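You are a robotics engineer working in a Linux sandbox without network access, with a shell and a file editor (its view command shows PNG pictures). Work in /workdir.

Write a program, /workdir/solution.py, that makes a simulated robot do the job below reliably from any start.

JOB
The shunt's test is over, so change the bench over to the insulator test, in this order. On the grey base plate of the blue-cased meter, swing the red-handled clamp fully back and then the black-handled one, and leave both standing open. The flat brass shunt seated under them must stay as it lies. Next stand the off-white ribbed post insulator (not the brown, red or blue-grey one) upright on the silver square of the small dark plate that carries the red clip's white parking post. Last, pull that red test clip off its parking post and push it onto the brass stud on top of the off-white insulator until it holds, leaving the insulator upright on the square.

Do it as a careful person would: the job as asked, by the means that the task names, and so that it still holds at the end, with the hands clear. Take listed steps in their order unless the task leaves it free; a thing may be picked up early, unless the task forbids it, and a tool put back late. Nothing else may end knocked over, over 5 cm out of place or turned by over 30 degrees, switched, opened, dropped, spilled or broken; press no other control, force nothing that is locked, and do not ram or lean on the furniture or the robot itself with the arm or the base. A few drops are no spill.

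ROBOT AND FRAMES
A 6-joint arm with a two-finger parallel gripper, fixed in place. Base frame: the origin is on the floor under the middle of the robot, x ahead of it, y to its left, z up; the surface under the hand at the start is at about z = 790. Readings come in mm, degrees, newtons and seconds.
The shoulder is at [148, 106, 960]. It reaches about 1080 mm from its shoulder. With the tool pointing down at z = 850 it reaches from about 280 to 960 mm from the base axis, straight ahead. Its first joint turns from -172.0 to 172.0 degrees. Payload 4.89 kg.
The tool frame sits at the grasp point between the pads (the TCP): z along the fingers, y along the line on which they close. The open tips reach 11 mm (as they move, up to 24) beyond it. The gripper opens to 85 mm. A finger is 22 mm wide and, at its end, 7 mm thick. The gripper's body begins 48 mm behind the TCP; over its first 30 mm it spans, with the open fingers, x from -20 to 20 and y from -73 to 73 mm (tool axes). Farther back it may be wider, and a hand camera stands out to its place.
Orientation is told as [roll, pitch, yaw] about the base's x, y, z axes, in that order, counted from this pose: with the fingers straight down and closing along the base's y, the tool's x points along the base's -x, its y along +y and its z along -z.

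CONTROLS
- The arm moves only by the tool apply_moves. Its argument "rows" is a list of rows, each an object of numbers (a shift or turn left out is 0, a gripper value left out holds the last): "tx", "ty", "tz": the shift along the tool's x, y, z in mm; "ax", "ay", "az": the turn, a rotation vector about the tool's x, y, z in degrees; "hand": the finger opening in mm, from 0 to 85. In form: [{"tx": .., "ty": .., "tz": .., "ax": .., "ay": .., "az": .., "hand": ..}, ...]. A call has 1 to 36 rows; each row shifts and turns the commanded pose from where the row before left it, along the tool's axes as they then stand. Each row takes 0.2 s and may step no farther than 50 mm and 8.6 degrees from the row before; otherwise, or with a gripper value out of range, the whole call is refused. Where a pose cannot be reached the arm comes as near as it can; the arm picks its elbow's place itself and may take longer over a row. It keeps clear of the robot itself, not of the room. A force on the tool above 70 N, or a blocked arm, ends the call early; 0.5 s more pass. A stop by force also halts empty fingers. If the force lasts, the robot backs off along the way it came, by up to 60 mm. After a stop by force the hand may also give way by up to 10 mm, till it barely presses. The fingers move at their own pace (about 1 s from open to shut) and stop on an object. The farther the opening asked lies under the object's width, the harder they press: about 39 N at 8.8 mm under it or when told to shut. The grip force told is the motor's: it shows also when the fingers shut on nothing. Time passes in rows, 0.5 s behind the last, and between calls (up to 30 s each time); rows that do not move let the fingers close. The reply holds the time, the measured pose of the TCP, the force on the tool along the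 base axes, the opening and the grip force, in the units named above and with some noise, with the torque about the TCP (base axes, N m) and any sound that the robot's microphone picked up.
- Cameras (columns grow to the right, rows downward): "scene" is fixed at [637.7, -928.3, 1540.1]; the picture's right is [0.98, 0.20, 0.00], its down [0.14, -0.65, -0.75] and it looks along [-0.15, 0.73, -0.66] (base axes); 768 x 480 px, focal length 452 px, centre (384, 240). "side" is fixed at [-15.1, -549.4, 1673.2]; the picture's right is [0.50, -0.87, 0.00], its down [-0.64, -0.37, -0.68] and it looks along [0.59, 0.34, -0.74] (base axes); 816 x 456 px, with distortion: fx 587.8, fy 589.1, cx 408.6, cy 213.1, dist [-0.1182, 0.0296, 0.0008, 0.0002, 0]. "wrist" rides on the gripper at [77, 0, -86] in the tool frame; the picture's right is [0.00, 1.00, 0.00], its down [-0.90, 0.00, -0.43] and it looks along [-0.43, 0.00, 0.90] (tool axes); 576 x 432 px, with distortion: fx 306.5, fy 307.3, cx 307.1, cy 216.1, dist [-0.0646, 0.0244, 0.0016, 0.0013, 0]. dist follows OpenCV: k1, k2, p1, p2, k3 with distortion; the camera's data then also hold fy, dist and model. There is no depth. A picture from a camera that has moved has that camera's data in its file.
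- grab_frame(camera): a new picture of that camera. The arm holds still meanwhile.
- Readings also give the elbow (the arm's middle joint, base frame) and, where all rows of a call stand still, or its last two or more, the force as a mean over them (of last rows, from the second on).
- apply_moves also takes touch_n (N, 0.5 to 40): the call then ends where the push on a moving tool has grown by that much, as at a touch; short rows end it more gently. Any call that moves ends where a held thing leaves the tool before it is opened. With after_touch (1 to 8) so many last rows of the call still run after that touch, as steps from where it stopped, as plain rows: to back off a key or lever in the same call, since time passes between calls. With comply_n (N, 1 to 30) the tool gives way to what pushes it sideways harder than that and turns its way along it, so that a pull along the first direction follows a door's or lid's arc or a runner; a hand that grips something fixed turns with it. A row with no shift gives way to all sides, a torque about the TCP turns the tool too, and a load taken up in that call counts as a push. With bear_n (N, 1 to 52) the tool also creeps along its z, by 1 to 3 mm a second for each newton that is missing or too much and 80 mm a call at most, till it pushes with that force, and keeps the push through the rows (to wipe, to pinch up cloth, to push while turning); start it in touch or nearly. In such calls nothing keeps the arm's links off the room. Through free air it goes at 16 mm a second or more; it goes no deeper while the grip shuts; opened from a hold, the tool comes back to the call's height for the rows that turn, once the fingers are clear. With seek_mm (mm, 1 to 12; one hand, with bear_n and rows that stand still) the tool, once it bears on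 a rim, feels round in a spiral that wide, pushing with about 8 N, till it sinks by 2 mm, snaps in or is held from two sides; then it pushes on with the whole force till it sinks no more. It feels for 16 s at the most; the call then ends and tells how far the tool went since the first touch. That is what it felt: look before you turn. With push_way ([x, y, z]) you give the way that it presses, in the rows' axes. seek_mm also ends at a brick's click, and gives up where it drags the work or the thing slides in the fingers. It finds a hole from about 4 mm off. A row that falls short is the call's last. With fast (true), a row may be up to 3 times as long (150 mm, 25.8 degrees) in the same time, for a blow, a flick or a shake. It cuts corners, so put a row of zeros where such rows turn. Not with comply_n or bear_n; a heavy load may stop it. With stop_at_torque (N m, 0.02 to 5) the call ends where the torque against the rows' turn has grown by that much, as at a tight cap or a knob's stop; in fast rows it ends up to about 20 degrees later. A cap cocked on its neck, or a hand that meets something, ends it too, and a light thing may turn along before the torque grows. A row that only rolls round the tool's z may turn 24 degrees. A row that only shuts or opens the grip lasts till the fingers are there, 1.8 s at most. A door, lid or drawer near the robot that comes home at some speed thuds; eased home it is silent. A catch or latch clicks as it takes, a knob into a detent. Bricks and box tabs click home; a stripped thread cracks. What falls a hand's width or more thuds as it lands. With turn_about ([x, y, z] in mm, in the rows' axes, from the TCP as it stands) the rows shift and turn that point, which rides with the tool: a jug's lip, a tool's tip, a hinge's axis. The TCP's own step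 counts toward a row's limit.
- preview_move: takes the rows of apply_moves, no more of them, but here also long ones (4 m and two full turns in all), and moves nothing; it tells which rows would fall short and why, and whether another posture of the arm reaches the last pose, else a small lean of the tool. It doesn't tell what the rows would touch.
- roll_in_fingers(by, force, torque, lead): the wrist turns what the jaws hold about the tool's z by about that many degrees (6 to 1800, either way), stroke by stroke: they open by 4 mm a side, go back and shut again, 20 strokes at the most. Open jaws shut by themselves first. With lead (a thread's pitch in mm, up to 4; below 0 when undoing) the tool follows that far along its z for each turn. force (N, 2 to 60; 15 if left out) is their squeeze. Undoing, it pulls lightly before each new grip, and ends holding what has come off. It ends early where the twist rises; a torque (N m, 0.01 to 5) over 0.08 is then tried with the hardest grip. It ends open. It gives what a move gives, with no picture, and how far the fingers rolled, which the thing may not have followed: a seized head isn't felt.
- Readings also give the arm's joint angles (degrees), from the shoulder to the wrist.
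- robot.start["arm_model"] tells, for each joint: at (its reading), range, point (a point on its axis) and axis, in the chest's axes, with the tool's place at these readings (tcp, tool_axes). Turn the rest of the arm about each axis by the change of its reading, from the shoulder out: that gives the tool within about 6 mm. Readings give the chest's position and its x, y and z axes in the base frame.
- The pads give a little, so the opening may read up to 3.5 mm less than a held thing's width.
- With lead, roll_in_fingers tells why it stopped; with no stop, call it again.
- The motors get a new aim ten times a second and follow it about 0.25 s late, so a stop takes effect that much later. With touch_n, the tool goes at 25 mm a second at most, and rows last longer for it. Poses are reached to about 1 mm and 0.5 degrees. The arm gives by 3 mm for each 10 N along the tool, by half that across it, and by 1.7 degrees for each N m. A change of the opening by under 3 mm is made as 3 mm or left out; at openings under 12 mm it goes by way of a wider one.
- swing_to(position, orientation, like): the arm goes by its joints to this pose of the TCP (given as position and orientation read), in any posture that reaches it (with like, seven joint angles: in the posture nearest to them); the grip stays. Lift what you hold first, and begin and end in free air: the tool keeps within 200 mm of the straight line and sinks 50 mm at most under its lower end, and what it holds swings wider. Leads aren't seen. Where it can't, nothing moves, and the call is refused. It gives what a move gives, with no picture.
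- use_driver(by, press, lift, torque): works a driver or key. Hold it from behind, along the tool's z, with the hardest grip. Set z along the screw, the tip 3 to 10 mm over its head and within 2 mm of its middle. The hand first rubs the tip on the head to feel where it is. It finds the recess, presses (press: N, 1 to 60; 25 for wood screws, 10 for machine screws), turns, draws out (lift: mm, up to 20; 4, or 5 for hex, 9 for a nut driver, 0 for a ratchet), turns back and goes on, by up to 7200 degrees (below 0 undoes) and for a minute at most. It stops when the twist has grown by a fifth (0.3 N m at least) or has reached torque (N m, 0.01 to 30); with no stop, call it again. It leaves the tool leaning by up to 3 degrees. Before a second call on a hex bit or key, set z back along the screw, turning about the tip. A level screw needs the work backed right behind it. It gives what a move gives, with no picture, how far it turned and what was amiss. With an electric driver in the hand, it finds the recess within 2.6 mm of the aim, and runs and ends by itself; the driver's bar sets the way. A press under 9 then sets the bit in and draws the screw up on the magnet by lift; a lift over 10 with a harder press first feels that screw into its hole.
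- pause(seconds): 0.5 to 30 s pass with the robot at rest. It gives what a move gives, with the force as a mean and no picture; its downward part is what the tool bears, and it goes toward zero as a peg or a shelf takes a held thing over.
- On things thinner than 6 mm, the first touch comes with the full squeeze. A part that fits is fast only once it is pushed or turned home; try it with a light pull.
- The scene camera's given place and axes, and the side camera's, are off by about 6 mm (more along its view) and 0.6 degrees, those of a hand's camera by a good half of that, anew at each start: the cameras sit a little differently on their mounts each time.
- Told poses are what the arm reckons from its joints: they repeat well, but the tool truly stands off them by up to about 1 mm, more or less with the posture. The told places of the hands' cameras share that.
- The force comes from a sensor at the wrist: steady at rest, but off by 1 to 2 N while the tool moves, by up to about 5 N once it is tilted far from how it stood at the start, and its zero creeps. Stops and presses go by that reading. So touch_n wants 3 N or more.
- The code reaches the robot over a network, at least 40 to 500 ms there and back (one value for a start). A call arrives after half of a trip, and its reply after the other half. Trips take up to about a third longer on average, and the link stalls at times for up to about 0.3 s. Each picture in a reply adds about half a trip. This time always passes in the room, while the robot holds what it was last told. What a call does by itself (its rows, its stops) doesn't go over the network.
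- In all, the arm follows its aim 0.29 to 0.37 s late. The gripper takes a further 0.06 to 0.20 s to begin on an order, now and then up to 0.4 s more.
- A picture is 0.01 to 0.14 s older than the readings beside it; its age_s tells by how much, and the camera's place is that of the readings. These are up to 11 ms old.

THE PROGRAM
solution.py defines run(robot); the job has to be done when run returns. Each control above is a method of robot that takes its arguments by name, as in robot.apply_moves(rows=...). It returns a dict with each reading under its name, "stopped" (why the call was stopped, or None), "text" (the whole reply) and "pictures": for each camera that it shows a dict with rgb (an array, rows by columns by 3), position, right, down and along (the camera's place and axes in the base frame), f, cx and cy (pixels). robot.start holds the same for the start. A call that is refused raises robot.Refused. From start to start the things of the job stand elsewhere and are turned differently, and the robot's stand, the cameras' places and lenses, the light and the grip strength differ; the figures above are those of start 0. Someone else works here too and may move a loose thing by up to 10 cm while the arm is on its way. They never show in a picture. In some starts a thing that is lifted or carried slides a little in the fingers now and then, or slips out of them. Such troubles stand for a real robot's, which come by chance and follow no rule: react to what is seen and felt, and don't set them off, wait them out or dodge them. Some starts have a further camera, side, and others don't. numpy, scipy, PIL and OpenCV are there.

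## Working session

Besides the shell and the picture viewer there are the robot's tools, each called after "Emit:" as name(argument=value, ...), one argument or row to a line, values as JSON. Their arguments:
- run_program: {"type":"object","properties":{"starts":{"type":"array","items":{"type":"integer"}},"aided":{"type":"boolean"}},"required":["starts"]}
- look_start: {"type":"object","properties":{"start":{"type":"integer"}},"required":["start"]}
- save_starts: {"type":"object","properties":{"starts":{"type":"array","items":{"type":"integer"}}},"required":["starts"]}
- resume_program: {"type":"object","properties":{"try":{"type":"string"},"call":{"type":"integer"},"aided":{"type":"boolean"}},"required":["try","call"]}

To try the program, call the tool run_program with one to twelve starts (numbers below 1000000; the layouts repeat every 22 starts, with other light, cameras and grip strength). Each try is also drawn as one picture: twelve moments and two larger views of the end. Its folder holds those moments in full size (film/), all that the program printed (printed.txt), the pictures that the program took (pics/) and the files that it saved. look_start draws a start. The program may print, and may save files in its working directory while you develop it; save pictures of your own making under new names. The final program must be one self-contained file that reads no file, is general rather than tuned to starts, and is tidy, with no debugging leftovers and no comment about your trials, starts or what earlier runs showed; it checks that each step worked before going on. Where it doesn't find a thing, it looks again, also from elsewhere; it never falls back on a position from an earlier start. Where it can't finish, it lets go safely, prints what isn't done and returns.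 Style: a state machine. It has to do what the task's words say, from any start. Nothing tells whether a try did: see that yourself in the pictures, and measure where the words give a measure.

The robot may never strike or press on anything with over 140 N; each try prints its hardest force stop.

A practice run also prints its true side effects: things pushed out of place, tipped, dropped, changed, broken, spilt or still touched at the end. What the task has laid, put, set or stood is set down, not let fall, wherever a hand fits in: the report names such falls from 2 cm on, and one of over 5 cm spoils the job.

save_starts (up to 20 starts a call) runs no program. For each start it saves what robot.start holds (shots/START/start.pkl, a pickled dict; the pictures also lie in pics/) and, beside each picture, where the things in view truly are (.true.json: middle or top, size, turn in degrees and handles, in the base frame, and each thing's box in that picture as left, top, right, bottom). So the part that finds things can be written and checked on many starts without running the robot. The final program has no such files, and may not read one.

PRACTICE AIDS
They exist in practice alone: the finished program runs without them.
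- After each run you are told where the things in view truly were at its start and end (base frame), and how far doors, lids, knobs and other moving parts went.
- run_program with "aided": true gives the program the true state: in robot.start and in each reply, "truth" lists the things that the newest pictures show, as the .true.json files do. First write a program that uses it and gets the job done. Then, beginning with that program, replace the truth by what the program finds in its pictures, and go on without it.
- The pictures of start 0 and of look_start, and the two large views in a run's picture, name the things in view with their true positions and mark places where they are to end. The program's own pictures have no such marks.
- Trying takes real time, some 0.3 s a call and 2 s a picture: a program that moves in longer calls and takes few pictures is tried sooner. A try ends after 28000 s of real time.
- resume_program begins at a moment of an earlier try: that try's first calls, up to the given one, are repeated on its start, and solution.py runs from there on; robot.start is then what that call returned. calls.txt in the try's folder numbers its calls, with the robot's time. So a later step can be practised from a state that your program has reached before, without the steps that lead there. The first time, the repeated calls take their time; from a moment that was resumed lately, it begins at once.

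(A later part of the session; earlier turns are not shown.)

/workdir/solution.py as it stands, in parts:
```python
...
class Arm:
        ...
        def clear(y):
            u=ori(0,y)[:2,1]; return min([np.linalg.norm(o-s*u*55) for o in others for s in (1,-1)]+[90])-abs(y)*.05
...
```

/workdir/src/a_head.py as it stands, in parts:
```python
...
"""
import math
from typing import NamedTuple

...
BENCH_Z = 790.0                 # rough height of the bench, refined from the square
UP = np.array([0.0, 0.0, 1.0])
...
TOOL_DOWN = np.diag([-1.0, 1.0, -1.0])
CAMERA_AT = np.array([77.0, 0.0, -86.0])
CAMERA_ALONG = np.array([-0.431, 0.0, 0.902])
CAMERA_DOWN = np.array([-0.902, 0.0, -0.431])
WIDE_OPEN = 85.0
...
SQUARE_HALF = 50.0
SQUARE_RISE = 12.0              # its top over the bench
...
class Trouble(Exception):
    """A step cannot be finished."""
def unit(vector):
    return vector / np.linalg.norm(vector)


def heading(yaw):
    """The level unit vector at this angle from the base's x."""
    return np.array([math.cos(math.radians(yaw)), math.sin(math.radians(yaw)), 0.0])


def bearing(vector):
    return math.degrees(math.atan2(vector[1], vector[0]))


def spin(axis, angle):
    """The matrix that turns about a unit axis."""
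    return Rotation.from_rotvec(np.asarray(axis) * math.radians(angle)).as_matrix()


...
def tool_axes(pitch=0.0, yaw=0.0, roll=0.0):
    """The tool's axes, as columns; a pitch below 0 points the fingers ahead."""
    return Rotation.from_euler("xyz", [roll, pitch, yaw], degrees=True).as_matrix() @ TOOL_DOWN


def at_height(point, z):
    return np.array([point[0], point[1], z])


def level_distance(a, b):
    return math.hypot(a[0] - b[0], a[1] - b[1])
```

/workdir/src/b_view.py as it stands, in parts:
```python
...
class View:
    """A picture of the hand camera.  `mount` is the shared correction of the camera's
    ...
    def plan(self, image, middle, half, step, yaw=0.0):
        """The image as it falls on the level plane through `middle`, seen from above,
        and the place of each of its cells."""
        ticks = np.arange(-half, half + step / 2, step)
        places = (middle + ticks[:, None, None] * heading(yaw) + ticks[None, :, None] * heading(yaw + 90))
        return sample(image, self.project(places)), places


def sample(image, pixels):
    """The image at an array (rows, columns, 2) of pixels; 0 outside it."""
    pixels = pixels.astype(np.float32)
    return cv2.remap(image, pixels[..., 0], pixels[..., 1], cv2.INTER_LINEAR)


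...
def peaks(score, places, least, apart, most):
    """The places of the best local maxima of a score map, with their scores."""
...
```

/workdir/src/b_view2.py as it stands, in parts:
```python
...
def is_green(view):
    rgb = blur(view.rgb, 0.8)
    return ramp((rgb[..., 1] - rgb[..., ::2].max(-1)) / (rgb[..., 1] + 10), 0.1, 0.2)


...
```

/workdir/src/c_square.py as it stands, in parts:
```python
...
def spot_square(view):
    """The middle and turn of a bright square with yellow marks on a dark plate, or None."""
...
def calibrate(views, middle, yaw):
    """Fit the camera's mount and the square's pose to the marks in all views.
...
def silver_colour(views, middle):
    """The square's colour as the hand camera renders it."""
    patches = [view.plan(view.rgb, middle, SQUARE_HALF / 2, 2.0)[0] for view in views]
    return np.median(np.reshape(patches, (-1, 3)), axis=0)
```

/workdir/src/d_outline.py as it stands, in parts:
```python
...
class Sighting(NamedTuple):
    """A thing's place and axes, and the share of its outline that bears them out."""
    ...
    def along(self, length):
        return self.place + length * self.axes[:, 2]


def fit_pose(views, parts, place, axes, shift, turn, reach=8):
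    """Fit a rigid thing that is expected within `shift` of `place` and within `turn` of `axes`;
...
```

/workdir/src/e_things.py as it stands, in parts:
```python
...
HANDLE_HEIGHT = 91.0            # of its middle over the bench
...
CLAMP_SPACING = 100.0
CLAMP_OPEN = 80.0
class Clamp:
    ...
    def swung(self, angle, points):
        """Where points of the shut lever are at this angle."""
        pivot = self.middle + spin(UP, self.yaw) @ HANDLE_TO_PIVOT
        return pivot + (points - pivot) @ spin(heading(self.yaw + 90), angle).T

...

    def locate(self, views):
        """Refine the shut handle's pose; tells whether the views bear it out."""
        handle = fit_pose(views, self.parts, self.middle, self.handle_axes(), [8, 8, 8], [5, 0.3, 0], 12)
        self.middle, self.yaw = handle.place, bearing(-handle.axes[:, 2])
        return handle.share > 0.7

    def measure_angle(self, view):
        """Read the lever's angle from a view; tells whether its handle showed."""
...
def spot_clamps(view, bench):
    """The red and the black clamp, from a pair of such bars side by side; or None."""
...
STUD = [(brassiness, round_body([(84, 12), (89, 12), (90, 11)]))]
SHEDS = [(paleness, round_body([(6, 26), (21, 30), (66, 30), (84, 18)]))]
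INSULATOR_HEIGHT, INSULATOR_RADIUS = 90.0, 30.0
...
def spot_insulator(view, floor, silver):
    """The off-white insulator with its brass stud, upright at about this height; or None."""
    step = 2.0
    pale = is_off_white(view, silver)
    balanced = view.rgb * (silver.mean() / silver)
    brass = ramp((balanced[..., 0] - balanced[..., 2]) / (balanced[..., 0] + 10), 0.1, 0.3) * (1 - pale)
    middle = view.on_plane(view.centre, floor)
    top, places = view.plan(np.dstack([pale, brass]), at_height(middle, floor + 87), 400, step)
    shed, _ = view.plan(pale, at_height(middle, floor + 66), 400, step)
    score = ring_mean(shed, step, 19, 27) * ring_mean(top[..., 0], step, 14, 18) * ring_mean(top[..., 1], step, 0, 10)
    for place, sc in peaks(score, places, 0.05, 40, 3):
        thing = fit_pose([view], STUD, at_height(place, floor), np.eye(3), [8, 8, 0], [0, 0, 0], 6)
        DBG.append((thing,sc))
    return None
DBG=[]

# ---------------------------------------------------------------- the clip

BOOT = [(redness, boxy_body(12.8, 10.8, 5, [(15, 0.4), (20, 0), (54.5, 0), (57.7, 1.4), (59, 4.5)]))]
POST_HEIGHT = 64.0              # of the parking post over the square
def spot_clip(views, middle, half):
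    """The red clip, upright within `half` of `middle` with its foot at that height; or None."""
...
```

```bash
cd /workdir && python3 - <<'E'
s=open('src/e_things.py').read()
a=s.index('    for place, sc in peaks(score'); b=s.index('# ---------------------------------------------------------------- the clip')
s=s[:a]+'''    for place, _ in peaks(score, places, 0.33, 40, 4):
        insulator = fit_pose([view], STUD, at_height(place, floor), np.eye(3), [8, 8, 0], [0, 0, 0], 6)
        if insulator.share > 0.7:
            return insulator
    return None


'''+s[b:]
open('src/e_things.py','w').write(s)
E
cat > src/f_room.py <<'E'


# ---------------------------------------------------------------- room on the bench

class Room:
    """How far each place near a thing is from anything else that stands on the bench.
    A place is free if some view shows the green bench behind it, or if it is by the square."""
    STEP, HALF = 3.0, 420.0

    def __init__(self, views, thing, radius, square):
        self.middle = at_height(thing, square[2] + 8)
        plans = [view.plan(is_green(view), self.middle, self.HALF, self.STEP) for view in views]
        places = plans[0][1][..., :2]
        free = ((np.max([plan for plan, _ in plans], axis=0) > 0.5)
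                | (np.linalg.norm(places - thing[:2], axis=-1) < radius)
                | (abs(places - square[:2]).max(-1) < 2 * SQUARE_HALF - 5))
        free = cv2.morphologyEx(free.astype(np.uint8), cv2.MORPH_CLOSE, np.ones((5, 5), np.uint8))
        self.clearances = self.STEP * cv2.distanceTransform(free, cv2.DIST_L2, 5)

    def clearance(self, points):
        """The least clearance of these points."""
        cells = (np.reshape(points, (-1, 3))[:, 1::-1] - self.middle[1::-1] + self.HALF) / self.STEP
        return float(sample(self.clearances, cells[None]).min())

    def grip_yaw(self, spread):
        """The hand's turn that leaves most room for fingers this far to either side of the thing."""
        def merit(yaw):
            fingers = [self.middle + side * spread * heading(yaw + 90) for side in (1, -1)]
            return min(self.clearance(fingers), 32) - abs(yaw) / 15

        return max(range(-80, 81, 5), key=merit)

    def route(self, goal, width):
        """The corners of the shortest way to `goal` that is free to this width; or None."""
        goal = at_height(goal, self.middle[2])
        corners = [(self.middle + goal) / 2] + [self.middle + reach * heading(yaw)
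                                                for reach in (40, 80, 130) for yaw in range(0, 360, 15)]
        ways = [corner for corner in corners if self.clearance(
            [np.linspace(self.middle, corner, 40), np.linspace(corner, goal, 40)]) > width / 2]
        if not ways:
            return None
        return [min(ways, key=lambda way: level_distance(self.middle, way) + level_distance(way, goal)), goal]

E
cat > src/g_arm.py <<'E'

# ---------------------------------------------------------------- the arm

class Arm:
    """The arm, led by poses of the TCP in the base frame, with its hand and hand camera."""

    def __init__(self, robot):
        self.robot = robot
        self.mount = np.zeros(6)
        self.snapped = False
        self.note(robot.start)
        self.aim = (self.place, self.axes)

    def note(self, reply):
        roll, pitch, yaw = reply["orientation"]
        self.place, self.axes = np.array(reply["position"], float), tool_axes(pitch, yaw, roll)
        self.force = np.array(reply["wrist_force"], float)
        self.gap, self.stopped = reply["finger_gap"], reply["stopped"]
        self.snapped |= any(line.startswith("heard") and "snap" in line for line in reply["text"].splitlines())

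    def follow(self, poses, step, **options):
        """Lead the aim through these poses in rows of at most `step`; tells whether it got through."""
        rows, aims = [], []
        place, axes = self.aim
        for goal, goal_axes in poses:
            turn = Rotation.from_matrix(axes.T @ goal_axes).as_rotvec()
            count = max(1, math.ceil(np.linalg.norm(goal - place) / step),
                        math.ceil(math.degrees(np.linalg.norm(turn)) / 8))
            shift, turn = (goal - place) / count, turn / count
            for _ in range(count):
                values = np.r_[axes.T @ shift, np.degrees(turn)].tolist()
                rows.append(dict(zip(("tx", "ty", "tz", "ax", "ay", "az"), values)))
                place, axes = place + shift, axes @ Rotation.from_rotvec(turn).as_matrix()
                aims.append((place, axes))
        for first in range(0, len(rows), 36):
            self.note(self.robot.apply_moves(rows=rows[first:first + 36], **options))
            if self.stopped:
                self.aim = (self.place, self.axes)
                return False
            self.aim = aims[first:first + 36][-1]
        return True

    def move(self, place, axes=None, step=40, **options):
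        """Go straight from where the tool rests to a pose; tells whether it got there unstopped."""
        self.aim = (self.place, self.axes)
        goal = (place, self.axes if axes is None else axes)
        return self.follow([goal, goal], step, **options)

    def travel(self, place, axes=None, step=40):
        """A move through free air."""
        if not self.move(place, axes, step) and self.force @ self.force > 15 ** 2:
            raise Trouble(f"the arm was stopped on its way ({self.stopped})")

    def rise(self, z):
        if self.place[2] < z:
            self.travel(at_height(self.place, z), step=20)

    def grip(self, opening):
        self.note(self.robot.apply_moves(rows=[{"hand": float(opening)}]))
        return self.gap

    def weigh(self):
        """The upward force on the tool at rest."""
        self.note(self.robot.pause(seconds=0.5))
        return self.force[2]

    def picture(self):
        return View(self.robot.grab_frame(camera="wrist")["pictures"]["wrist"], self.mount)

    def look(self, target, pitch, yaw, distance):
        """A view with `target` a little over its middle, clear of the fingers."""
        axes = tool_axes(pitch, yaw)
        self.travel(target - axes @ (CAMERA_AT + distance * unit(CAMERA_ALONG - 0.12 * CAMERA_DOWN)), axes)
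        return self.picture()

E
cat > src/h_job.py <<'E'

# ---------------------------------------------------------------- the job

class State(Enum):
    FIND_SQUARE = auto()
    FIND_CLAMPS = auto()
    SWING_CLAMP = auto()
    CHECK_CLAMP = auto()
    FIND_INSULATOR = auto()
    GRIP_INSULATOR = auto()
    STAND_INSULATOR = auto()
    CHECK_INSULATOR = auto()
    FIND_CLIP = auto()
    PULL_CLIP = auto()
    SEAT_CLIP = auto()
    CHECK_CLIP = auto()
    DONE = auto()


MOST_VISITS = 8

# Stances of the camera: pitch and yaw of the hand, and distance from the target.
SQUARE_STANCES = [(0, 0, 370), (-15, 75, 300), (-25, 0, 300), (-15, -75, 300), (5, 0, 275)]
CLAMP_STANCES = [(0, 0, 230), (-10, -40, 220), (-25, 20, 220)]
CLIP_STANCES = [(-20, -30, 190), (0, 30, 180)]

# A clamp is swung in strokes that turn the hand with it: the lever's angle and the hand's pitch at their ends.
STROKES = [(27, -26), (54, -31), (78, -36)]

INSULATOR_GRIP_HEIGHT = 50.0    # over its foot
CLIP_GRIP_HEIGHT = 40.0
CLIP_OPENING = 50.0
HARDEST_PUSH = 54.0


class Job:
    """One method for each state; each returns the state that follows."""

    def __init__(self, robot):
        self.arm = Arm(robot)
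        self.undone = ["open the red clamp", "open the black clamp",
                       "stand the insulator on the square", "put the clip on the insulator"]
        self.square = self.bench = self.silver = None
        self.clamps = []
        self.insulator = self.room = self.clip = self.post = self.clip_in_hand = None
        self.held = None

    def run(self):
        state, visits = State.FIND_SQUARE, Counter()
        try:
            while state is not State.DONE:
                visits[state] += 1
                if visits[state] > MOST_VISITS:
                    raise Trouble(f"{state.name} did not work out in {MOST_VISITS} attempts")
                print(state.name)
                state = getattr(self, state.name.lower())()
            print("Done: the bench is set up for the insulator test.")
        except (Trouble, self.arm.robot.Refused) as trouble:
            print(f"Stopped: {trouble}. Not done: {'; '.join(self.undone)}.")
            self.let_go()

    def tick_off(self, step):
        if step in self.undone:
            self.undone.remove(step)

    # ---- the square

    def find_square(self):
        arm = self.arm
        arm.grip(WIDE_OPEN)
        for x, y in itertools.product((580, 680, 480), (-60, 240, -360)):
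            arm.mount[:] = 0
            found = spot_square(arm.look(np.array([x, y, BENCH_Z]), -5, 0, 460))
            if found is None:
                continue
            views = [arm.look(found[0], *stance) for stance in SQUARE_STANCES]
            found = calibrate(views, *found)
            if found is not None:
                self.square, self.bench = found[0], found[0][2] - SQUARE_RISE
                self.silver = silver_colour(views, self.square)
                return State.FIND_CLAMPS
        raise Trouble("the silver square was not found")

    # ---- the clamps

    def find_clamps(self):
        arm = self.arm
        for x, y in itertools.product((-30, -130), (-380, -560, -230, 230, 400, 570)):
            arm.rise(self.bench + 230)
            spot = at_height(self.square + [x, y, 0], self.bench + HANDLE_HEIGHT)
            clamps = spot_clamps(arm.look(spot, 0, 0, 290), self.bench)
            if clamps is None:
                continue
            red, black = clamps
            views = [arm.look((red.middle + black.middle) / 2, pitch, yaw + red.yaw, distance)
                     for pitch, yaw, distance in CLAMP_STANCES]
            if (red.locate(views) and black.locate(views)
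                    and abs(np.linalg.norm(red.middle - black.middle) - CLAMP_SPACING) < 6):
                self.clamps = clamps
                return State.SWING_CLAMP
        raise Trouble("the clamps were not found")

    def swing_clamp(self):
        arm, clamp = self.arm, self.clamps[0]
        strokes = [stroke for stroke in STROKES[:-1] if stroke[0] > clamp.angle + 3] + STROKES[-1:]
        arm.grip(45)
        place, axes = clamp.grip_pose(clamp.angle, *strokes[0])
        arm.travel(place - 80 * axes[:, 2] + 50 * UP, axes)
        arm.travel(place - 50 * axes[:, 2])
        going = arm.move(place, axes, 15, touch_n=8)
        for stroke in strokes:
            if not (going and arm.follow([clamp.grip_pose(clamp.angle, *stroke)], 15) and 12 < arm.grip(0) < 24):
                break
            angles = np.linspace(clamp.angle, stroke[0], 12)[1:]
            going = arm.follow([clamp.grip_pose(angle, *stroke) for angle in angles], 15)
            clamp.angle = stroke[0]
            if going and stroke is STROKES[-1]:
                angles = np.arange(stroke[0] + 0.5, CLAMP_OPEN + 5, 0.5)
                arm.follow([clamp.grip_pose(angle, *stroke) for angle in angles], 15, touch_n=12)
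            arm.grip(45)
        arm.grip(45)
        arm.travel(arm.place - 70 * arm.axes[:, 2], step=20)
        arm.travel(at_height(arm.place - 35 * heading(clamp.yaw), self.bench + 245), tool_axes(-30, clamp.yaw))
        return State.CHECK_CLAMP

    def check_clamp(self):
        arm, clamp = self.arm, self.clamps[0]
        seen = clamp.measure_angle(arm.picture())
        arm.travel(arm.place - 60 * heading(clamp.yaw))
        halfway = clamp.swung(CLAMP_OPEN / 2, clamp.middle)
        if not (seen or any(clamp.measure_angle(arm.look(halfway, -25, clamp.yaw + yaw, 300)) for yaw in (0, 25, -25))):
            raise Trouble(f"the {clamp.name} handle was lost from sight")
        print(f"  the {clamp.name} clamp stands at {clamp.angle:.1f} degrees")
        if clamp.angle > CLAMP_OPEN - 2:
            self.tick_off(f"open the {clamp.name} clamp")
            self.clamps.pop(0)
        return State.SWING_CLAMP if self.clamps else State.FIND_INSULATOR

    # ---- the insulator

    def inspect_insulator(self, near, views=()):
        """Measure the insulator from close by, and the room round it; tells whether it stands there."""
        arm = self.arm
        for _ in range(3):
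            above = arm.look(near + INSULATOR_HEIGHT * UP, 12, 0, 230)
            first = spot_insulator(above, near[2], self.silver)
            if first is None:
                return False
            aslant = arm.look(first.along(INSULATOR_HEIGHT), -8, 0, 190)
            second = spot_insulator(aslant, near[2], self.silver)
            near = (second or first).place
            found = fit_pose([above, aslant], STUD, first.place, np.eye(3), [4, 4, 8], [0, 0, 0], 12)
            if second and found.share > 0.8 and -4 < found.place[2] - self.bench < SQUARE_RISE + 5:
                self.insulator = found
                self.room = Room([above, aslant, *views], found.place, INSULATOR_RADIUS + 8, self.square)
                return True
        return False

    def find_insulator(self):
        arm = self.arm
        arm.rise(self.bench + 200)
        arm.grip(WIDE_OPEN)
        for x, y in [(-10, 170), (-20, 0), (-20, 340), (-150, 170), (80, 170), (-150, -60), (-20, -170), (-150, 400)]:
            view = arm.look(at_height(self.square + [x, y, 0], self.bench), 0, 0, 370)
            seen = spot_insulator(view, self.bench, self.silver)
            if seen and self.inspect_insulator(seen.place, [view]):
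                return State.GRIP_INSULATOR
        raise Trouble("the off-white insulator was not found standing")

    def grip_insulator(self):
        arm, foot = self.arm, self.insulator.place
        axes = tool_axes(0, self.room.grip_yaw(52))
        arm.travel(foot + (INSULATOR_HEIGHT + 35) * UP, axes)
        seen = fit_pose([arm.picture()], STUD, foot, np.eye(3), [6, 6, 0], [0, 0, 0])
        if seen.share < 0.75 or level_distance(seen.place, foot) > 3:
            print("  the insulator is not where it was")
            return State.FIND_INSULATOR
        if not arm.move(foot + INSULATOR_GRIP_HEIGHT * UP, axes, 10, touch_n=6):
            print("  the fingers touched something")
            return State.FIND_INSULATOR
        seen = fit_pose([arm.picture()], SHEDS, foot, np.eye(3), [6, 6, 0], [0, 0, 0], 14)
        print("  DBG", seen.share, seen.place - foot)
        if seen.share < 0.3 or level_distance(seen.place, foot) > 5 or not 54 < arm.grip(0) < 64:
            print("  the insulator is not between the fingers")
            arm.grip(WIDE_OPEN)
            return State.FIND_INSULATOR
        self.held = "insulator"
        return State.STAND_INSULATOR

    def stand_insulator(self):
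        arm = self.arm
        route = self.room.route(self.square, 2 * INSULATOR_RADIUS + 12)
        z = self.bench + INSULATOR_GRIP_HEIGHT + (40 if route else INSULATOR_HEIGHT + 35)
        corner, goal = (at_height(place, z) for place in route or (arm.place, self.square))
        print("  DBG route", route and corner - self.square, bearing(arm.axes[:, 1]) - 90)
        if (arm.move(at_height(arm.place, z), step=6) and arm.gap > 50
                and arm.follow([(corner, arm.axes), (goal, tool_axes()), (goal, tool_axes())], 12)):
            print("  DBG carried", arm.gap)
        else:
            print("  the insulator slipped")
        self.set_down()
        return State.CHECK_INSULATOR

    def set_down(self):
        """Lower the insulator till it stands, if it is still held, and draw the hand off it."""
        arm = self.arm
        if arm.gap > 25 and not arm.stopped:
            arm.move(at_height(arm.place, self.bench + INSULATOR_GRIP_HEIGHT - 4), step=3, touch_n=6)
        print("  DBG down", arm.place - self.square, arm.gap, arm.stopped)
        arm.grip(WIDE_OPEN)
        self.held = None
        arm.rise(self.bench + 170)

    def on_square(self, foot):
        return level_distance(foot, self.square) < 14 and abs(foot[2] - self.square[2]) < 4

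    def check_insulator(self):
        if not self.inspect_insulator(at_height(self.arm.place, self.square[2])):
            return State.FIND_INSULATOR
        print("  DBG", self.insulator.place - self.square)
        if not self.on_square(self.insulator.place):
            return State.GRIP_INSULATOR
        self.tick_off("stand the insulator on the square")
        return State.FIND_CLIP

    # ---- the clip

    def find_clip(self):
        arm = self.arm
        level = self.square + POST_HEIGHT * UP
        for yaw in (0, 40, -40):
            views = [arm.look(level, pitch, yaw, 300) for pitch in (8, -15)]
            seen = spot_clip(views, level, 200)
            if seen is None:
                continue
            views = [arm.look(seen.along(CLIP_GRIP_HEIGHT), *stance) for stance in CLIP_STANCES]
            clip = spot_clip(views, seen.place, 24)
            print("  DBG", seen.place - self.square, seen.share, clip and (clip.place - self.square, clip.yaw, clip.tilt, clip.share))
            if clip and clip.share > 0.7:
                self.clip = Sighting(clip.place, spin(UP, (clip.yaw + 90) % 180 - 90), clip.share)
                self.post = clip.place
                return State.PULL_CLIP
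        raise Trouble("the red clip was not found on its post")

    def see_held_clip(self, view):
        """Note how the clip sits in the hand; tells whether it does."""
        arm = self.arm
        place, axes = arm.place + arm.axes @ self.clip_in_hand.place, arm.axes @ self.clip_in_hand.axes
        clip = max((fit_pose([view], BOOT, place - slide * axes[:, 2], axes, [3, 0.5, 8], [0.5, 6, 0.5], 14)
                    for slide in (0, 12, 24, -10)), key=lambda clip: clip.share)
        print("  DBG held", arm.axes.T @ (clip.place - arm.place), clip.tilt, clip.share, arm.gap)
        if clip.share > 0.5:
            self.clip_in_hand = Sighting(arm.axes.T @ (clip.place - arm.place), arm.axes.T @ clip.axes, clip.share)
        return 17 < arm.gap < 25

    def hand_for_clip(self, foot):
        """The pose of the hand that holds the clip upright with its foot there."""
        axes = self.clip.axes @ self.clip_in_hand.axes.T
        return foot - axes @ self.clip_in_hand.place, axes

    def pull_clip(self):
        arm, clip = self.arm, self.clip
        self.clip_in_hand = Sighting(CLIP_GRIP_HEIGHT * UP, TOOL_DOWN, 1.0)
        arm.grip(CLIP_OPENING)
        arm.travel(*self.hand_for_clip(clip.along(55)))
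        if arm.move(*self.hand_for_clip(clip.place), 10, touch_n=6) and 17 < arm.grip(0) < 25:
            self.held = "clip"
            self.see_held_clip(arm.picture())
            if arm.move(*self.hand_for_clip(clip.along(60)), 4) and self.see_held_clip(arm.picture()):
                return State.SEAT_CLIP
        print("  the clip did not come along")
        self.release_clip()
        return State.FIND_CLIP

    def release_clip(self):
        self.arm.grip(CLIP_OPENING)
        self.held = None
        self.arm.rise(self.bench + 210)

    def push_clip(self, seat):
        """Push the held clip down on a stud till it snaps on; tells whether it did."""
        arm = self.arm
        place, axes = self.hand_for_clip(seat)
        arm.travel(place + 8 * UP, axes, 6)
        free, arm.snapped = arm.weigh(), False
        if arm.move(place - 8 * UP, axes, 2, touch_n=4):
            return False
        print("  DBG touch", arm.place - place, arm.force, arm.stopped)
        while not arm.snapped and arm.force[2] - free < HARDEST_PUSH and arm.place[2] > place[2] - 12:
            if not arm.follow([(arm.aim[0] - 2 * UP, axes)], 2):
                break
        print("  DBG push", arm.place - place, arm.force, arm.snapped)
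        arm.follow([(at_height(arm.aim[0], arm.place[2]), axes)], 4)
        return arm.snapped

    def seat_clip(self):
        arm = self.arm
        stud = self.insulator.along(INSULATOR_HEIGHT)
        arm.travel(*self.hand_for_clip(stud + 35 * UP + 25 * self.clip.axes[:, 0]), 12)
        view = arm.picture()
        if not self.see_held_clip(view):
            print("  the clip slipped out")
            self.release_clip()
            return State.FIND_CLIP
        seen = fit_pose([view], STUD, self.insulator.place, np.eye(3), [5, 5, 0], [0, 0, 0])
        print("  DBG stud", seen.place - self.insulator.place, seen.share)
        if seen.share < 0.7:
            print("  the insulator is not where it was")
            self.park_clip()
            return State.FIND_INSULATOR
        self.insulator = seen
        arm.travel(*self.hand_for_clip(seen.along(INSULATOR_HEIGHT + 30)), 12)
        if not self.push_clip(seen.along(INSULATOR_HEIGHT)):
            print("  the clip did not snap on")
            arm.travel(arm.place + 30 * UP, step=6)
            return State.SEAT_CLIP
        self.release_clip()
        return State.CHECK_CLIP

    def park_clip(self):
        """Put the held clip back on its post."""
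        self.arm.rise(self.square[2] + INSULATOR_HEIGHT + 75)
        self.arm.travel(*self.hand_for_clip(at_height(self.post, self.square[2] + INSULATOR_HEIGHT + 35)), 12)
        self.push_clip(self.post)
        self.release_clip()

    def check_clip(self):
        arm, stud = self.arm, self.insulator.along(INSULATOR_HEIGHT)
        views = [arm.look(stud + 20 * UP, pitch, yaw, distance + 30) for pitch, yaw, distance in CLIP_STANCES]
        clip = fit_pose(views, BOOT, stud, self.clip.axes, [5, 5, 5], [5, 5, 10])
        insulator = fit_pose(views, SHEDS, self.insulator.place, np.eye(3), [5, 5, 0], [3, 3, 0])
        print("  DBG", clip.place - stud, clip.tilt, clip.share, insulator.place - self.square, insulator.tilt, insulator.share)
        if clip.share < 0.6 or np.linalg.norm(clip.place - stud) > 8:
            return State.FIND_CLIP
        self.tick_off("put the clip on the insulator")
        arm.travel(at_height(self.square - [80, 0, 0], self.bench + 300), tool_axes())
        return State.DONE

    # ---- giving up

    def let_go(self):
        """Put down what the hand holds, and draw it clear."""
        try:
            if self.held == "insulator":
                self.set_down()
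            elif self.held == "clip":
                self.park_clip()
            self.arm.grip(max(self.arm.gap, CLIP_OPENING))
            self.arm.move(self.arm.place - 60 * self.arm.axes[:, 2], step=10, touch_n=10)
        except (Trouble, self.arm.robot.Refused) as trouble:
            print(f"The hand could not be drawn clear: {trouble}.")


def run(robot):
    Job(robot).run()
E
python3 - <<'E'
s=open('/workdir/src/a_head.py').read()
s=s.replace('import math\nfrom typing import NamedTuple','import itertools\nimport math\nfrom collections import Counter\nfrom enum import Enum, auto\nfrom typing import NamedTuple')
open('/workdir/src/a_head.py','w').write(s)
s=open('/workdir/src/e_things.py').read()
s=s.replace('''    def locate(self, views):''','''    def grip_pose(self, angle, end, pitch):
        """The hand on the handle at this angle, in a stroke that ends at `end` with this pitch."""
        return self.swung(angle, self.middle), tool_axes(pitch - end + angle, self.yaw)

    def locate(self, views):''')
open('/workdir/src/e_things.py','w').write(s)
E
cat > dev/build.sh <<'E'
#!/bin/sh
cd /workdir; LC_ALL=C; cat $(ls src/*.py | LC_ALL=C sort) > solution.py
[ "$1" = dbg ] && echo 'np.set_printoptions(precision=1, suppress=True, legacy="1.25")' >> solution.py
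python3 -c "import solution" && wc -l solution.py
E
chmod +x dev/build.sh; ls src | LC_ALL=C sort; cp solution.py dev/collector.py; python3 -c "import numpy; print(numpy.__version__)"; dev/build.sh dbg
```

```text
a_head.py
b_view.py
b_view2.py
c_square.py
d_outline.py
e_things.py
f_room.py
g_arm.py
h_job.py
2.3.5
967 solution.py
```

Emit:
run_program(
  starts=[0,2,4],
)

```text
start 0: the program ran to its end; ended at 288 s after 180 calls; force stops 0; side effects: test clip was not pressed home; picture: runs/008_start0/film.png
truly, at the start (base frame, mm): micro-ohmmeter left clamp middle [604.0, -500.0, 852.0], turned to -0.0 degrees (shut 0.0, open 80.0); micro-ohmmeter right clamp middle [604.0, -600.0, 852.0], turned to -0.0 degrees (shut 0.0, open 80.0); current shunt middle [607.0, -526.0, 816.0], turned -7.0 degrees; post insulator middle [533.0, 51.0, 835.0], turned 112.0 degrees; earth plate top [575.0, -160.0, 802.0], turned -90.0 degrees; test clip middle [555.0, -275.0, 895.0], turned -90.0 degrees; red test lead middle [663.0, -305.0, 829.0]; insulation tester test button middle [820.0, -210.0, 887.0], slid to -0.0 (shut 0.0, open 3.0); insulation tester range dial middle [812.0, -110.0, 891.0], turned to 0.0 degrees (shut 0.0, open 150.0); black earth lead middle [679.0, -56.0, 808.0]; capacitor middle [869.0, -247.0, 1409.0], turned -91.0 degrees; capacitor middle [869.0, -160.0, 1409.0], turned -91.0 degrees; capacitor middle [868.0, -333.0, 1409.0], turned -89.0 degrees
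truly, at the end (base frame, mm): micro-ohmmeter left clamp middle [683.0, -500.0, 930.0], turned to 80.0 degrees (shut 0.0, open 80.0); micro-ohmmeter right clamp middle [683.0, -600.0, 930.0], turned to 80.0 degrees (shut 0.0, open 80.0); current shunt middle [607.0, -526.0, 816.0], turned -7.0 degrees; post insulator middle [574.0, -159.0, 847.0], turned 105.0 degrees; earth plate top [575.0, -160.0, 802.0], turned -90.0 degrees; test clip middle [448.0, -275.0, 803.0], turned -86.0 degrees; red test lead middle [581.0, -280.0, 818.0]; insulation tester test button middle [820.0, -210.0, 887.0], slid to -0.0 (shut 0.0, open 3.0); black earth lead middle [679.0, -56.0, 808.0]; insulation tester range dial middle [812.0, -110.0, 891.0], turned to 0.0 degrees (shut 0.0, open 150.0); insulation tester middle [862.0, -160.0, 835.0], turned -90.0 degrees; micro-ohmmeter range dial middle [862.0, -485.0, 895.0], turned to 50.0 degrees (shut 0.0, open 100.0); surge arrester middle [650.0, 83.0, 835.0], turned -94.0 degrees
truly, parts that move: micro-ohmmeter left clamp turns from 0 (shut) to 80 (open) degrees: -0 at the start, -0 to 80 on the way, 80 at the end; micro-ohmmeter right clamp turns from 0 (shut) to 80 (open) degrees: -0 at the start, -0 to 80 on the way, 80 at the end; insulation tester test button slides from 0 (shut) to 3 (open) mm: -0 at the start, -0 to -0 on the way, -0 at the end; insulation tester range dial turns from 0 (shut) to 150 (open) degrees: 0 at the start, 0 to 0 on the way, 0 at the end; micro-ohmmeter range dial turns from 0 (shut) to 100 (open) degrees: 50 at the start, 50 to 50 on the way, 50 at the end; fuse drawer slides from 0 (shut) to 328 (open) mm: 0 at the start, 0 to 0 on the way, 0 at the end; fuse checker test button slides from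 0 (shut) to 3 (open) mm: -0 at the start, -0 to -0 on the way, -0 at the end; micro-ohmmeter start button slides from 0 (shut) to 3 (open) mm: -0 at the start, -0 to -0 on the way, -0 at the end
FIND_SQUARE
FIND_CLAMPS
SWING_CLAMP
CHECK_CLAMP
  the red clamp stands at 79.8 degrees
SWING_CLAMP
CHECK_CLAMP
  the black clamp stands at 80.2 degrees
FIND_INSULATOR
GRIP_INSULATOR
  DBG 0.2916666666666667 [-1.3  0.5  0. ]
  the insulator is not between the fingers
FIND_INSULATOR
GRIP_INSULATOR
  DBG 0.3125 [-1.3  0.1  0. ]
STAND_INSULATOR
  DBG route [-21.  105.5  78. ] 0.0
  DBG carried 58.1
  DBG down [-0.2  0.7 54.6] 58.1 stopped in row 11: the force on the tool changed by as much as was asked; the commanded pose now lies on the row's line, as far along as the tool got
CHECK_INSULATOR
  DBG [-0.5  0.9 -1.3]
FIND_CLIP
  DBG [ -20.8 -115.4   63.8] 0.9791666666666666 (array([ -20.2, -115.1,   62.9]), -0.1901502606538088, 0.261322439306742, 0.96875)
PULL_CLIP
  DBG held [ 0.4  0.1 39.4] 2.98638131428428 0.8958333333333334 22.0
  DBG held [ 1.4  0.1 40.5] 5.235343381470615 0.6458333333333334 22.0
SEAT_CLIP
  DBG held [ 1.9  0.3 55.6] 9.047658938096465 0.6666666666666666 22.0
  DBG stud [-0.3  0.   0. ] 0.9375
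  the clip did not snap on
SEAT_CLIP
  DBG held [-7.   0.7 63.4] 11.22926508178152 0.7083333333333334 22.0
  DBG stud [0.2 0.  0. ] 1.0
  the clip did not snap on
SEAT_CLIP
  DBG held [-14.7   0.6  61.1] 12.197275911756057 0.6458333333333334 22.0
  DBG stud [-0.1  0.   0. ] 0.9375
  the clip did not snap on
SEAT_CLIP
  DBG held [-12.    0.6  57.2] 0.6021640731371806 0.625 22.0
  DBG stud [ 0.1 -0.1  0. ] 0.9375
  the clip did not snap on
SEAT_CLIP
  DBG held [-12.6   0.4  55.5] 3.647227417393785 0.6041666666666666 22.0
  DBG stud [ 0.1 -0.   0. ] 0.9166666666666666
  the clip did not snap on
SEAT_CLIP
  DBG held [-12.8   0.5  57.3] 2.1662772658852854 0.625 22.0
  DBG stud [ 0.3 -0.1  0. ] 0.9375
  the clip did not snap on
SEAT_CLIP
  DBG held [-12.9   0.3  58. ] 0.3688783767691742 0.6041666666666666 22.0
  DBG stud [-0.4  0.1  0. ] 0.9583333333333334
  the clip did not snap on
SEAT_CLIP
  DBG held [ 0.4  0.2 50.5] 22.343024954764775 0.6666666666666666 22.0
  DBG stud [0.1 0.1 0. ] 0.9166666666666666
  the clip did not snap on
Stopped: SEAT_CLIP did not work out in 8 attempts. Not done: put the clip on the insulator.

start 2: the program ran to its end; ended at 231 s after 156 calls; force stops 0; side effects: none; picture: runs/008_start2/film.png
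truly, at the start (base frame, mm): micro-ohmmeter left clamp middle [604.0, -300.0, 852.0], turned to -0.0 degrees (shut 0.0, open 80.0); micro-ohmmeter right clamp middle [604.0, -400.0, 852.0], turned to -0.0 degrees (shut 0.0, open 80.0); current shunt middle [607.0, -316.0, 817.0], turned -73.0 degrees; post insulator middle [501.0, 249.0, 835.0], turned 89.0 degrees; earth plate top [575.0, 40.0, 802.0], turned -90.0 degrees; test clip middle [555.0, -75.0, 895.0], turned -90.0 degrees; red test lead middle [664.0, -105.0, 829.0]; fuse checker test button middle [606.0, -595.0, 845.0], slid to -0.0 (shut 0.0, open 3.0); micro-ohmmeter range dial middle [862.0, -285.0, 895.0], turned to 50.0 degrees (shut 0.0, open 100.0); micro-ohmmeter start button middle [870.0, -370.0, 895.0], slid to -0.0 (shut 0.0, open 3.0); post insulator middle [871.0, -337.0, 1405.0], turned -87.0 degrees; post insulator middle [872.0, -243.0, 1405.0], turned -89.0 degrees; post insulator middle [872.0, -431.0, 1405.0], turned -87.0 degrees
truly, at the end (base frame, mm): micro-ohmmeter left clamp middle [683.0, -300.0, 930.0], turned to 80.0 degrees (shut 0.0, open 80.0); micro-ohmmeter right clamp middle [683.0, -400.0, 930.0], turned to 80.0 degrees (shut 0.0, open 80.0); current shunt middle [607.0, -316.0, 817.0], turned -73.0 degrees; post insulator middle [578.0, 40.0, 847.0], turned 88.0 degrees; earth plate top [575.0, 40.0, 802.0], turned -90.0 degrees; test clip middle [578.0, 40.0, 921.0], turned -90.0 degrees; red test lead middle [635.0, -36.0, 847.0]; black earth lead middle [679.0, 144.0, 808.0]; surge arrester middle [604.0, 260.0, 835.0], turned -94.0 degrees; insulation tester range dial middle [812.0, 90.0, 891.0], turned to 0.0 degrees (shut 0.0, open 150.0); insulation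 tester test button middle [820.0, -10.0, 887.0], slid to -0.0 (shut 0.0, open 3.0); parts tray middle [309.0, 260.0, 812.0], turned -90.0 degrees; post insulator middle [504.0, 380.0, 835.0], turned -95.0 degrees; voltage transformer middle [709.0, 320.0, 835.0], turned -87.0 degrees; post insulator middle [614.0, 380.0, 835.0], turned -90.0 degrees
truly, parts that move: micro-ohmmeter left clamp turns from 0 (shut) to 80 (open) degrees: -0 at the start, -0 to 80 on the way, 80 at the end; micro-ohmmeter right clamp turns from 0 (shut) to 80 (open) degrees: -0 at the start, -0 to 80 on the way, 80 at the end; fuse checker test button slides from 0 (shut) to 3 (open) mm: -0 at the start, -0 to -0 on the way, -0 at the end; micro-ohmmeter range dial turns from 0 (shut) to 100 (open) degrees: 50 at the start, 50 to 50 on the way, 50 at the end; micro-ohmmeter start button slides from 0 (shut) to 3 (open) mm: -0 at the start, -0 to -0 on the way, -0 at the end; insulation tester test button slides from 0 (shut) to 3 (open) mm: -0 at the start, -0 to -0 on the way, -0 at the end; insulation tester range dial turns from 0 (shut) to 150 (open) degrees: 0 at the start, 0 to 0 on the way, 0 at the end; micro-ohmmeter power switch turns from 0 (shut) to 50 (open) degrees: -0 at the start, -0 to -0 on the way, -0 at the end
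FIND_SQUARE
FIND_CLAMPS
SWING_CLAMP
CHECK_CLAMP
  the red clamp stands at 79.6 degrees
SWING_CLAMP
CHECK_CLAMP
  the black clamp stands at 80.0 degrees
FIND_INSULATOR
GRIP_INSULATOR
  DBG 0.3125 [-1.2 -0.2  0. ]
STAND_INSULATOR
  DBG route [-36.8 104.5  78. ] 0.30017453301381636
  DBG carried 60.1
  DBG down [ 0.  -0.1 49.4] 60.1 stopped in row 12: the force on the tool changed by as much as was asked; the commanded pose now lies on the row's line, as far along as the tool got
CHECK_INSULATOR
  DBG [ 0.5 -0.1 -1.7]
FIND_CLIP
  DBG [ -20.5 -115.5   62.9] 0.9895833333333334 (array([ -20.3, -115. ,   62.4]), -0.07860281227536348, 0.39382068723467245, 0.9375)
PULL_CLIP
  DBG held [ 0.7 -0.  37.6] 0.3960290507169123 0.8958333333333334 22.0
  DBG held [ 0.5 -0.1 38. ] 0.49942273497537365 0.9166666666666666 22.0
SEAT_CLIP
  DBG held [-11.9  -0.2  45.6] 20.9169409540078 0.7291666666666666 22.0
  DBG stud [-0.1  0.1  0. ] 0.9375
  DBG touch [ 0.2  0.3 -6.5] [ 0.5 -1.4  0.4] stopped in row 9: the force on the tool changed by as much as was asked; the commanded pose now lies on the row's line, as far along as the tool got
  DBG push [  1.4   0.1 -13.6] [-2.3 -1.5 38.6] False
  the clip did not snap on
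SEAT_CLIP
  DBG held [-8.8 -0.3 38.4] 3.6997396615776945 0.6666666666666666 22.0
  DBG stud [ 0.5 -0.3  0. ] 1.0
  DBG touch [ 0.6  0.6 -5.3] [ 1.1 -1.3  0.4] stopped in row 9: the force on the tool changed by as much as was asked; the commanded pose now lies on the row's line, as far along as the tool got
  DBG push [  1.    0.4 -14.3] [-1.3 -1.1 24.3] False
  the clip did not snap on
SEAT_CLIP
  DBG held [ 2.  -0.1 25.5] 0.05591873911971174 0.9791666666666666 22.0
  DBG stud [1.1 0.  0. ] 1.0
  DBG touch [0.6 0.1 3.9] [ 1.4 -1.8  0.8] stopped in row 5: the force on the tool changed by as much as was asked; the commanded pose now lies on the row's line, as far along as the tool got
  DBG push [ 1.4 -0.1  2.5] [ 1.7 -2.9 15.8] True
CHECK_CLIP
  DBG [ 0.8 -0.3  0.1] 0.7512970374321016 0.9895833333333334 [ 6.5  1.8 -1.7] 3.4557242913843234 0.53125
Done: the bench is set up for the insulator test.

start 4: the program ran to its end; ended at 246 s after 163 calls; force stops 0; side effects: none; picture: runs/008_start4/film.png
truly, at the start (base frame, mm): micro-ohmmeter left clamp middle [604.0, -400.0, 852.0], turned to 0.3 degrees (shut 0.0, open 80.0); micro-ohmmeter right clamp middle [604.0, -500.0, 852.0], turned to -0.0 degrees (shut 0.0, open 80.0); current shunt middle [607.0, -426.0, 817.0], turned -67.0 degrees; post insulator middle [717.0, 120.0, 835.0], turned 94.0 degrees; earth plate top [575.0, -60.0, 802.0], turned -90.0 degrees; test clip middle [555.0, -175.0, 895.0], turned -90.0 degrees
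truly, at the end (base frame, mm): micro-ohmmeter left clamp middle [683.0, -400.0, 930.0], turned to 80.0 degrees (shut 0.0, open 80.0); micro-ohmmeter right clamp middle [683.0, -500.0, 930.0], turned to 80.0 degrees (shut 0.0, open 80.0); current shunt middle [607.0, -426.0, 817.0], turned -67.0 degrees; post insulator middle [572.0, -60.0, 847.0], turned 94.0 degrees; earth plate top [575.0, -60.0, 802.0], turned -90.0 degrees; test clip middle [572.0, -60.0, 921.0], turned -90.0 degrees; red test lead middle [634.0, -137.0, 847.0]; black earth lead middle [679.0, 45.0, 808.0]; insulation tester range dial middle [812.0, -10.0, 891.0], turned to 0.0 degrees (shut 0.0, open 150.0); insulation tester test button middle [820.0, -110.0, 887.0], slid to -0.0 (shut 0.0, open 3.0); surge arrester middle [650.0, 198.0, 835.0], turned -94.0 degrees; parts tray middle [355.0, 198.0, 812.0], turned -90.0 degrees
truly, parts that move: micro-ohmmeter left clamp turns from 0 (shut) to 80 (open) degrees: 0.3 at the start, 0.3 to 80 on the way, 80 at the end; micro-ohmmeter right clamp turns from 0 (shut) to 80 (open) degrees: -0 at the start, -0 to 80 on the way, 80 at the end; insulation tester range dial turns from 0 (shut) to 150 (open) degrees: 0 at the start, 0 to 0 on the way, 0 at the end; insulation tester test button slides from 0 (shut) to 3 (open) mm: -0 at the start, -0 to -0 on the way, -0 at the end; fuse checker test button slides from 0 (shut) to 3 (open) mm: -0 at the start, -0 to -0 on the way, -0 at the end; micro-ohmmeter range dial turns from 0 (shut) to 100 (open) degrees: 50 at the start, 50 to 50 on the way, 50 at the end; micro-ohmmeter start button slides from 0 (shut) to 3 (open) mm: -0 at the start, -0 to -0 on the way, -0 at the end; micro-ohmmeter power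 switch turns from 0 (shut) to 50 (open) degrees: -0 at the start, -0 to -0 on the way, -0 at the end
FIND_SQUARE
FIND_CLAMPS
SWING_CLAMP
CHECK_CLAMP
  the red clamp stands at 79.2 degrees
SWING_CLAMP
CHECK_CLAMP
  the black clamp stands at 79.7 degrees
FIND_INSULATOR
GRIP_INSULATOR
  DBG 0.375 [-1.3 -0.2  0. ]
STAND_INSULATOR
  DBG route [71.6 89.9 78. ] 0.0005236032947237845
  DBG carried 59.9
  DBG down [-0.2 -0.7 48.6] 59.9 stopped in row 13: the force on the tool changed by as much as was asked; the commanded pose now lies on the row's line, as far along as the tool got
CHECK_INSULATOR
  DBG [-0.7 -1.  -1.4]
FIND_CLIP
  DBG [ -20.5 -115.7   63.3] 0.9791666666666666 (array([ -20.3, -115.1,   63.4]), 0.04887846078256075, 0.5368829064820608, 0.9791666666666666)
PULL_CLIP
  DBG held [ 0.2 -0.1 39.5] 2.4423312476688017 0.9375 21.9
  DBG held [ 0.5 -0.3 39.3] 0.8478779675889841 0.8125 21.9
SEAT_CLIP
  DBG held [-13.   -0.3  48.2] 23.480457133030686 0.6458333333333334 21.9
  DBG stud [-0.2  0.4  0. ] 0.9375
  the clip did not snap on
SEAT_CLIP
  DBG held [-12.6  -0.3  47.3] 0.10947717370108655 0.7083333333333334 21.9
  DBG stud [ 0.8 -0.1  0. ] 1.0
  the clip did not snap on
SEAT_CLIP
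  DBG held [-12.1  -0.3  46.9] 0.20299981523220564 0.7291666666666666 21.9
  DBG stud [-0.3 -0.   0. ] 1.0
  DBG touch [ 0.1 -0.7 -6.8] [ 0.9 -0.8  0.1] stopped in row 10: the force on the tool changed by as much as was asked; the commanded pose now lies on the row's line, as far along as the tool got
  DBG push [  1.7  -1.1 -13.4] [-1.8  0.6 38.7] False
  the clip did not snap on
SEAT_CLIP
  DBG held [-5.3 -0.3 36.7] 4.175975567834702 0.625 21.9
  DBG stud [0.3 0.1 0. ] 1.0
  DBG touch [ 0.4 -0.2 -1.9] [ 0.7 -1.1 -0.2] stopped in row 9: the force on the tool changed by as much as was asked; the commanded pose now lies on the row's line, as far along as the tool got
  DBG push [  1.4  -0.6 -12.5] [-3.2 -1.1 42.7] True
CHECK_CLIP
  DBG [-3.3  0.3  1.1] 0.4370331557090372 0.9791666666666666 [ 0.1  1.9 -1.4] 3.275710313423831 0.46875
Done: the bench is set up for the insulator test.
```

```bash
cd /workdir && ls runs/008_start4 runs/008_start4/pics | head -30; ls runs/008_start4/pics | tail -30 | tr '\n' ' '; cat runs/008_start4/pics/$(ls runs/008_start4/pics | grep json | tail -1); tail -32 runs/008_start4/calls.txt | cut -c1-150
```

```text
runs/008_start4:
calls.txt
film
film.png
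pics
printed.txt
solution.py

runs/008_start4/pics:
000_scene.json
000_scene.png
000_side.json
000_side.png
000_wrist.json
000_wrist.png
003_wrist.json
003_wrist.png
006_wrist.json
006_wrist.png
008_wrist.json
008_wrist.png
011_wrist.json
011_wrist.png
013_wrist.json
013_wrist.png
016_wrist.json
016_wrist.png
019_wrist.json
019_wrist.png
022_wrist.json
097_wrist.json 097_wrist.png 108_wrist.json 108_wrist.png 110_wrist.json 110_wrist.png 112_wrist.json 112_wrist.png 114_wrist.json 114_wrist.png 117_wrist.json 117_wrist.png 119_wrist.json 119_wrist.png 125_wrist.json 125_wrist.png 127_wrist.json 127_wrist.png 130_wrist.json 130_wrist.png 138_wrist.json 138_wrist.png 146_wrist.json 146_wrist.png 167_wrist.json 167_wrist.png 192_wrist.json 192_wrist.png 194_wrist.json 194_wrist.png {"position": [516.5, -96.3, 1109.3], "right": [-0.4991, 0.8665, -0.0037], "down": [0.781, 0.4518, 0.4312], "along": [0.3752, 0.2124, -0.9022], "f": 306.5, "cx": 307.1, "cy": 216.1, "fy": 307.3, "dist": [-0.0646, 0.0244, 0.0016, 0.0013, 0], "model": "radial", "age_s": 0.038}132 207.8 s apply_moves
133 208.7 s apply_moves
134 210.2 s apply_moves
135 212.2 s apply_moves
136 213.7 s apply_moves
137 213.8 s grab_frame
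138 215.7 s apply_moves
139 217.5 s apply_moves
140 218.6 s pause
141 220.9 s apply_moves
142 221.8 s apply_moves
143 222.8 s apply_moves
144 223.7 s apply_moves
145 224.7 s apply_moves
146 225.6 s apply_moves
147 226.6 s apply_moves
148 227.5 s apply_moves
149 228.4 s apply_moves
150 229.4 s apply_moves
151 230.3 s apply_moves
152 231.3 s apply_moves
153 232.2 s apply_moves
154 233.1 s apply_moves
155 234.1 s apply_moves
156 235.8 s apply_moves
157 237.4 s apply_moves
158 239.3 s apply_moves
159 241.5 s apply_moves
160 241.5 s grab_frame
161 244.1 s apply_moves
162 244.2 s grab_frame
163 246.2 s apply_moves
```

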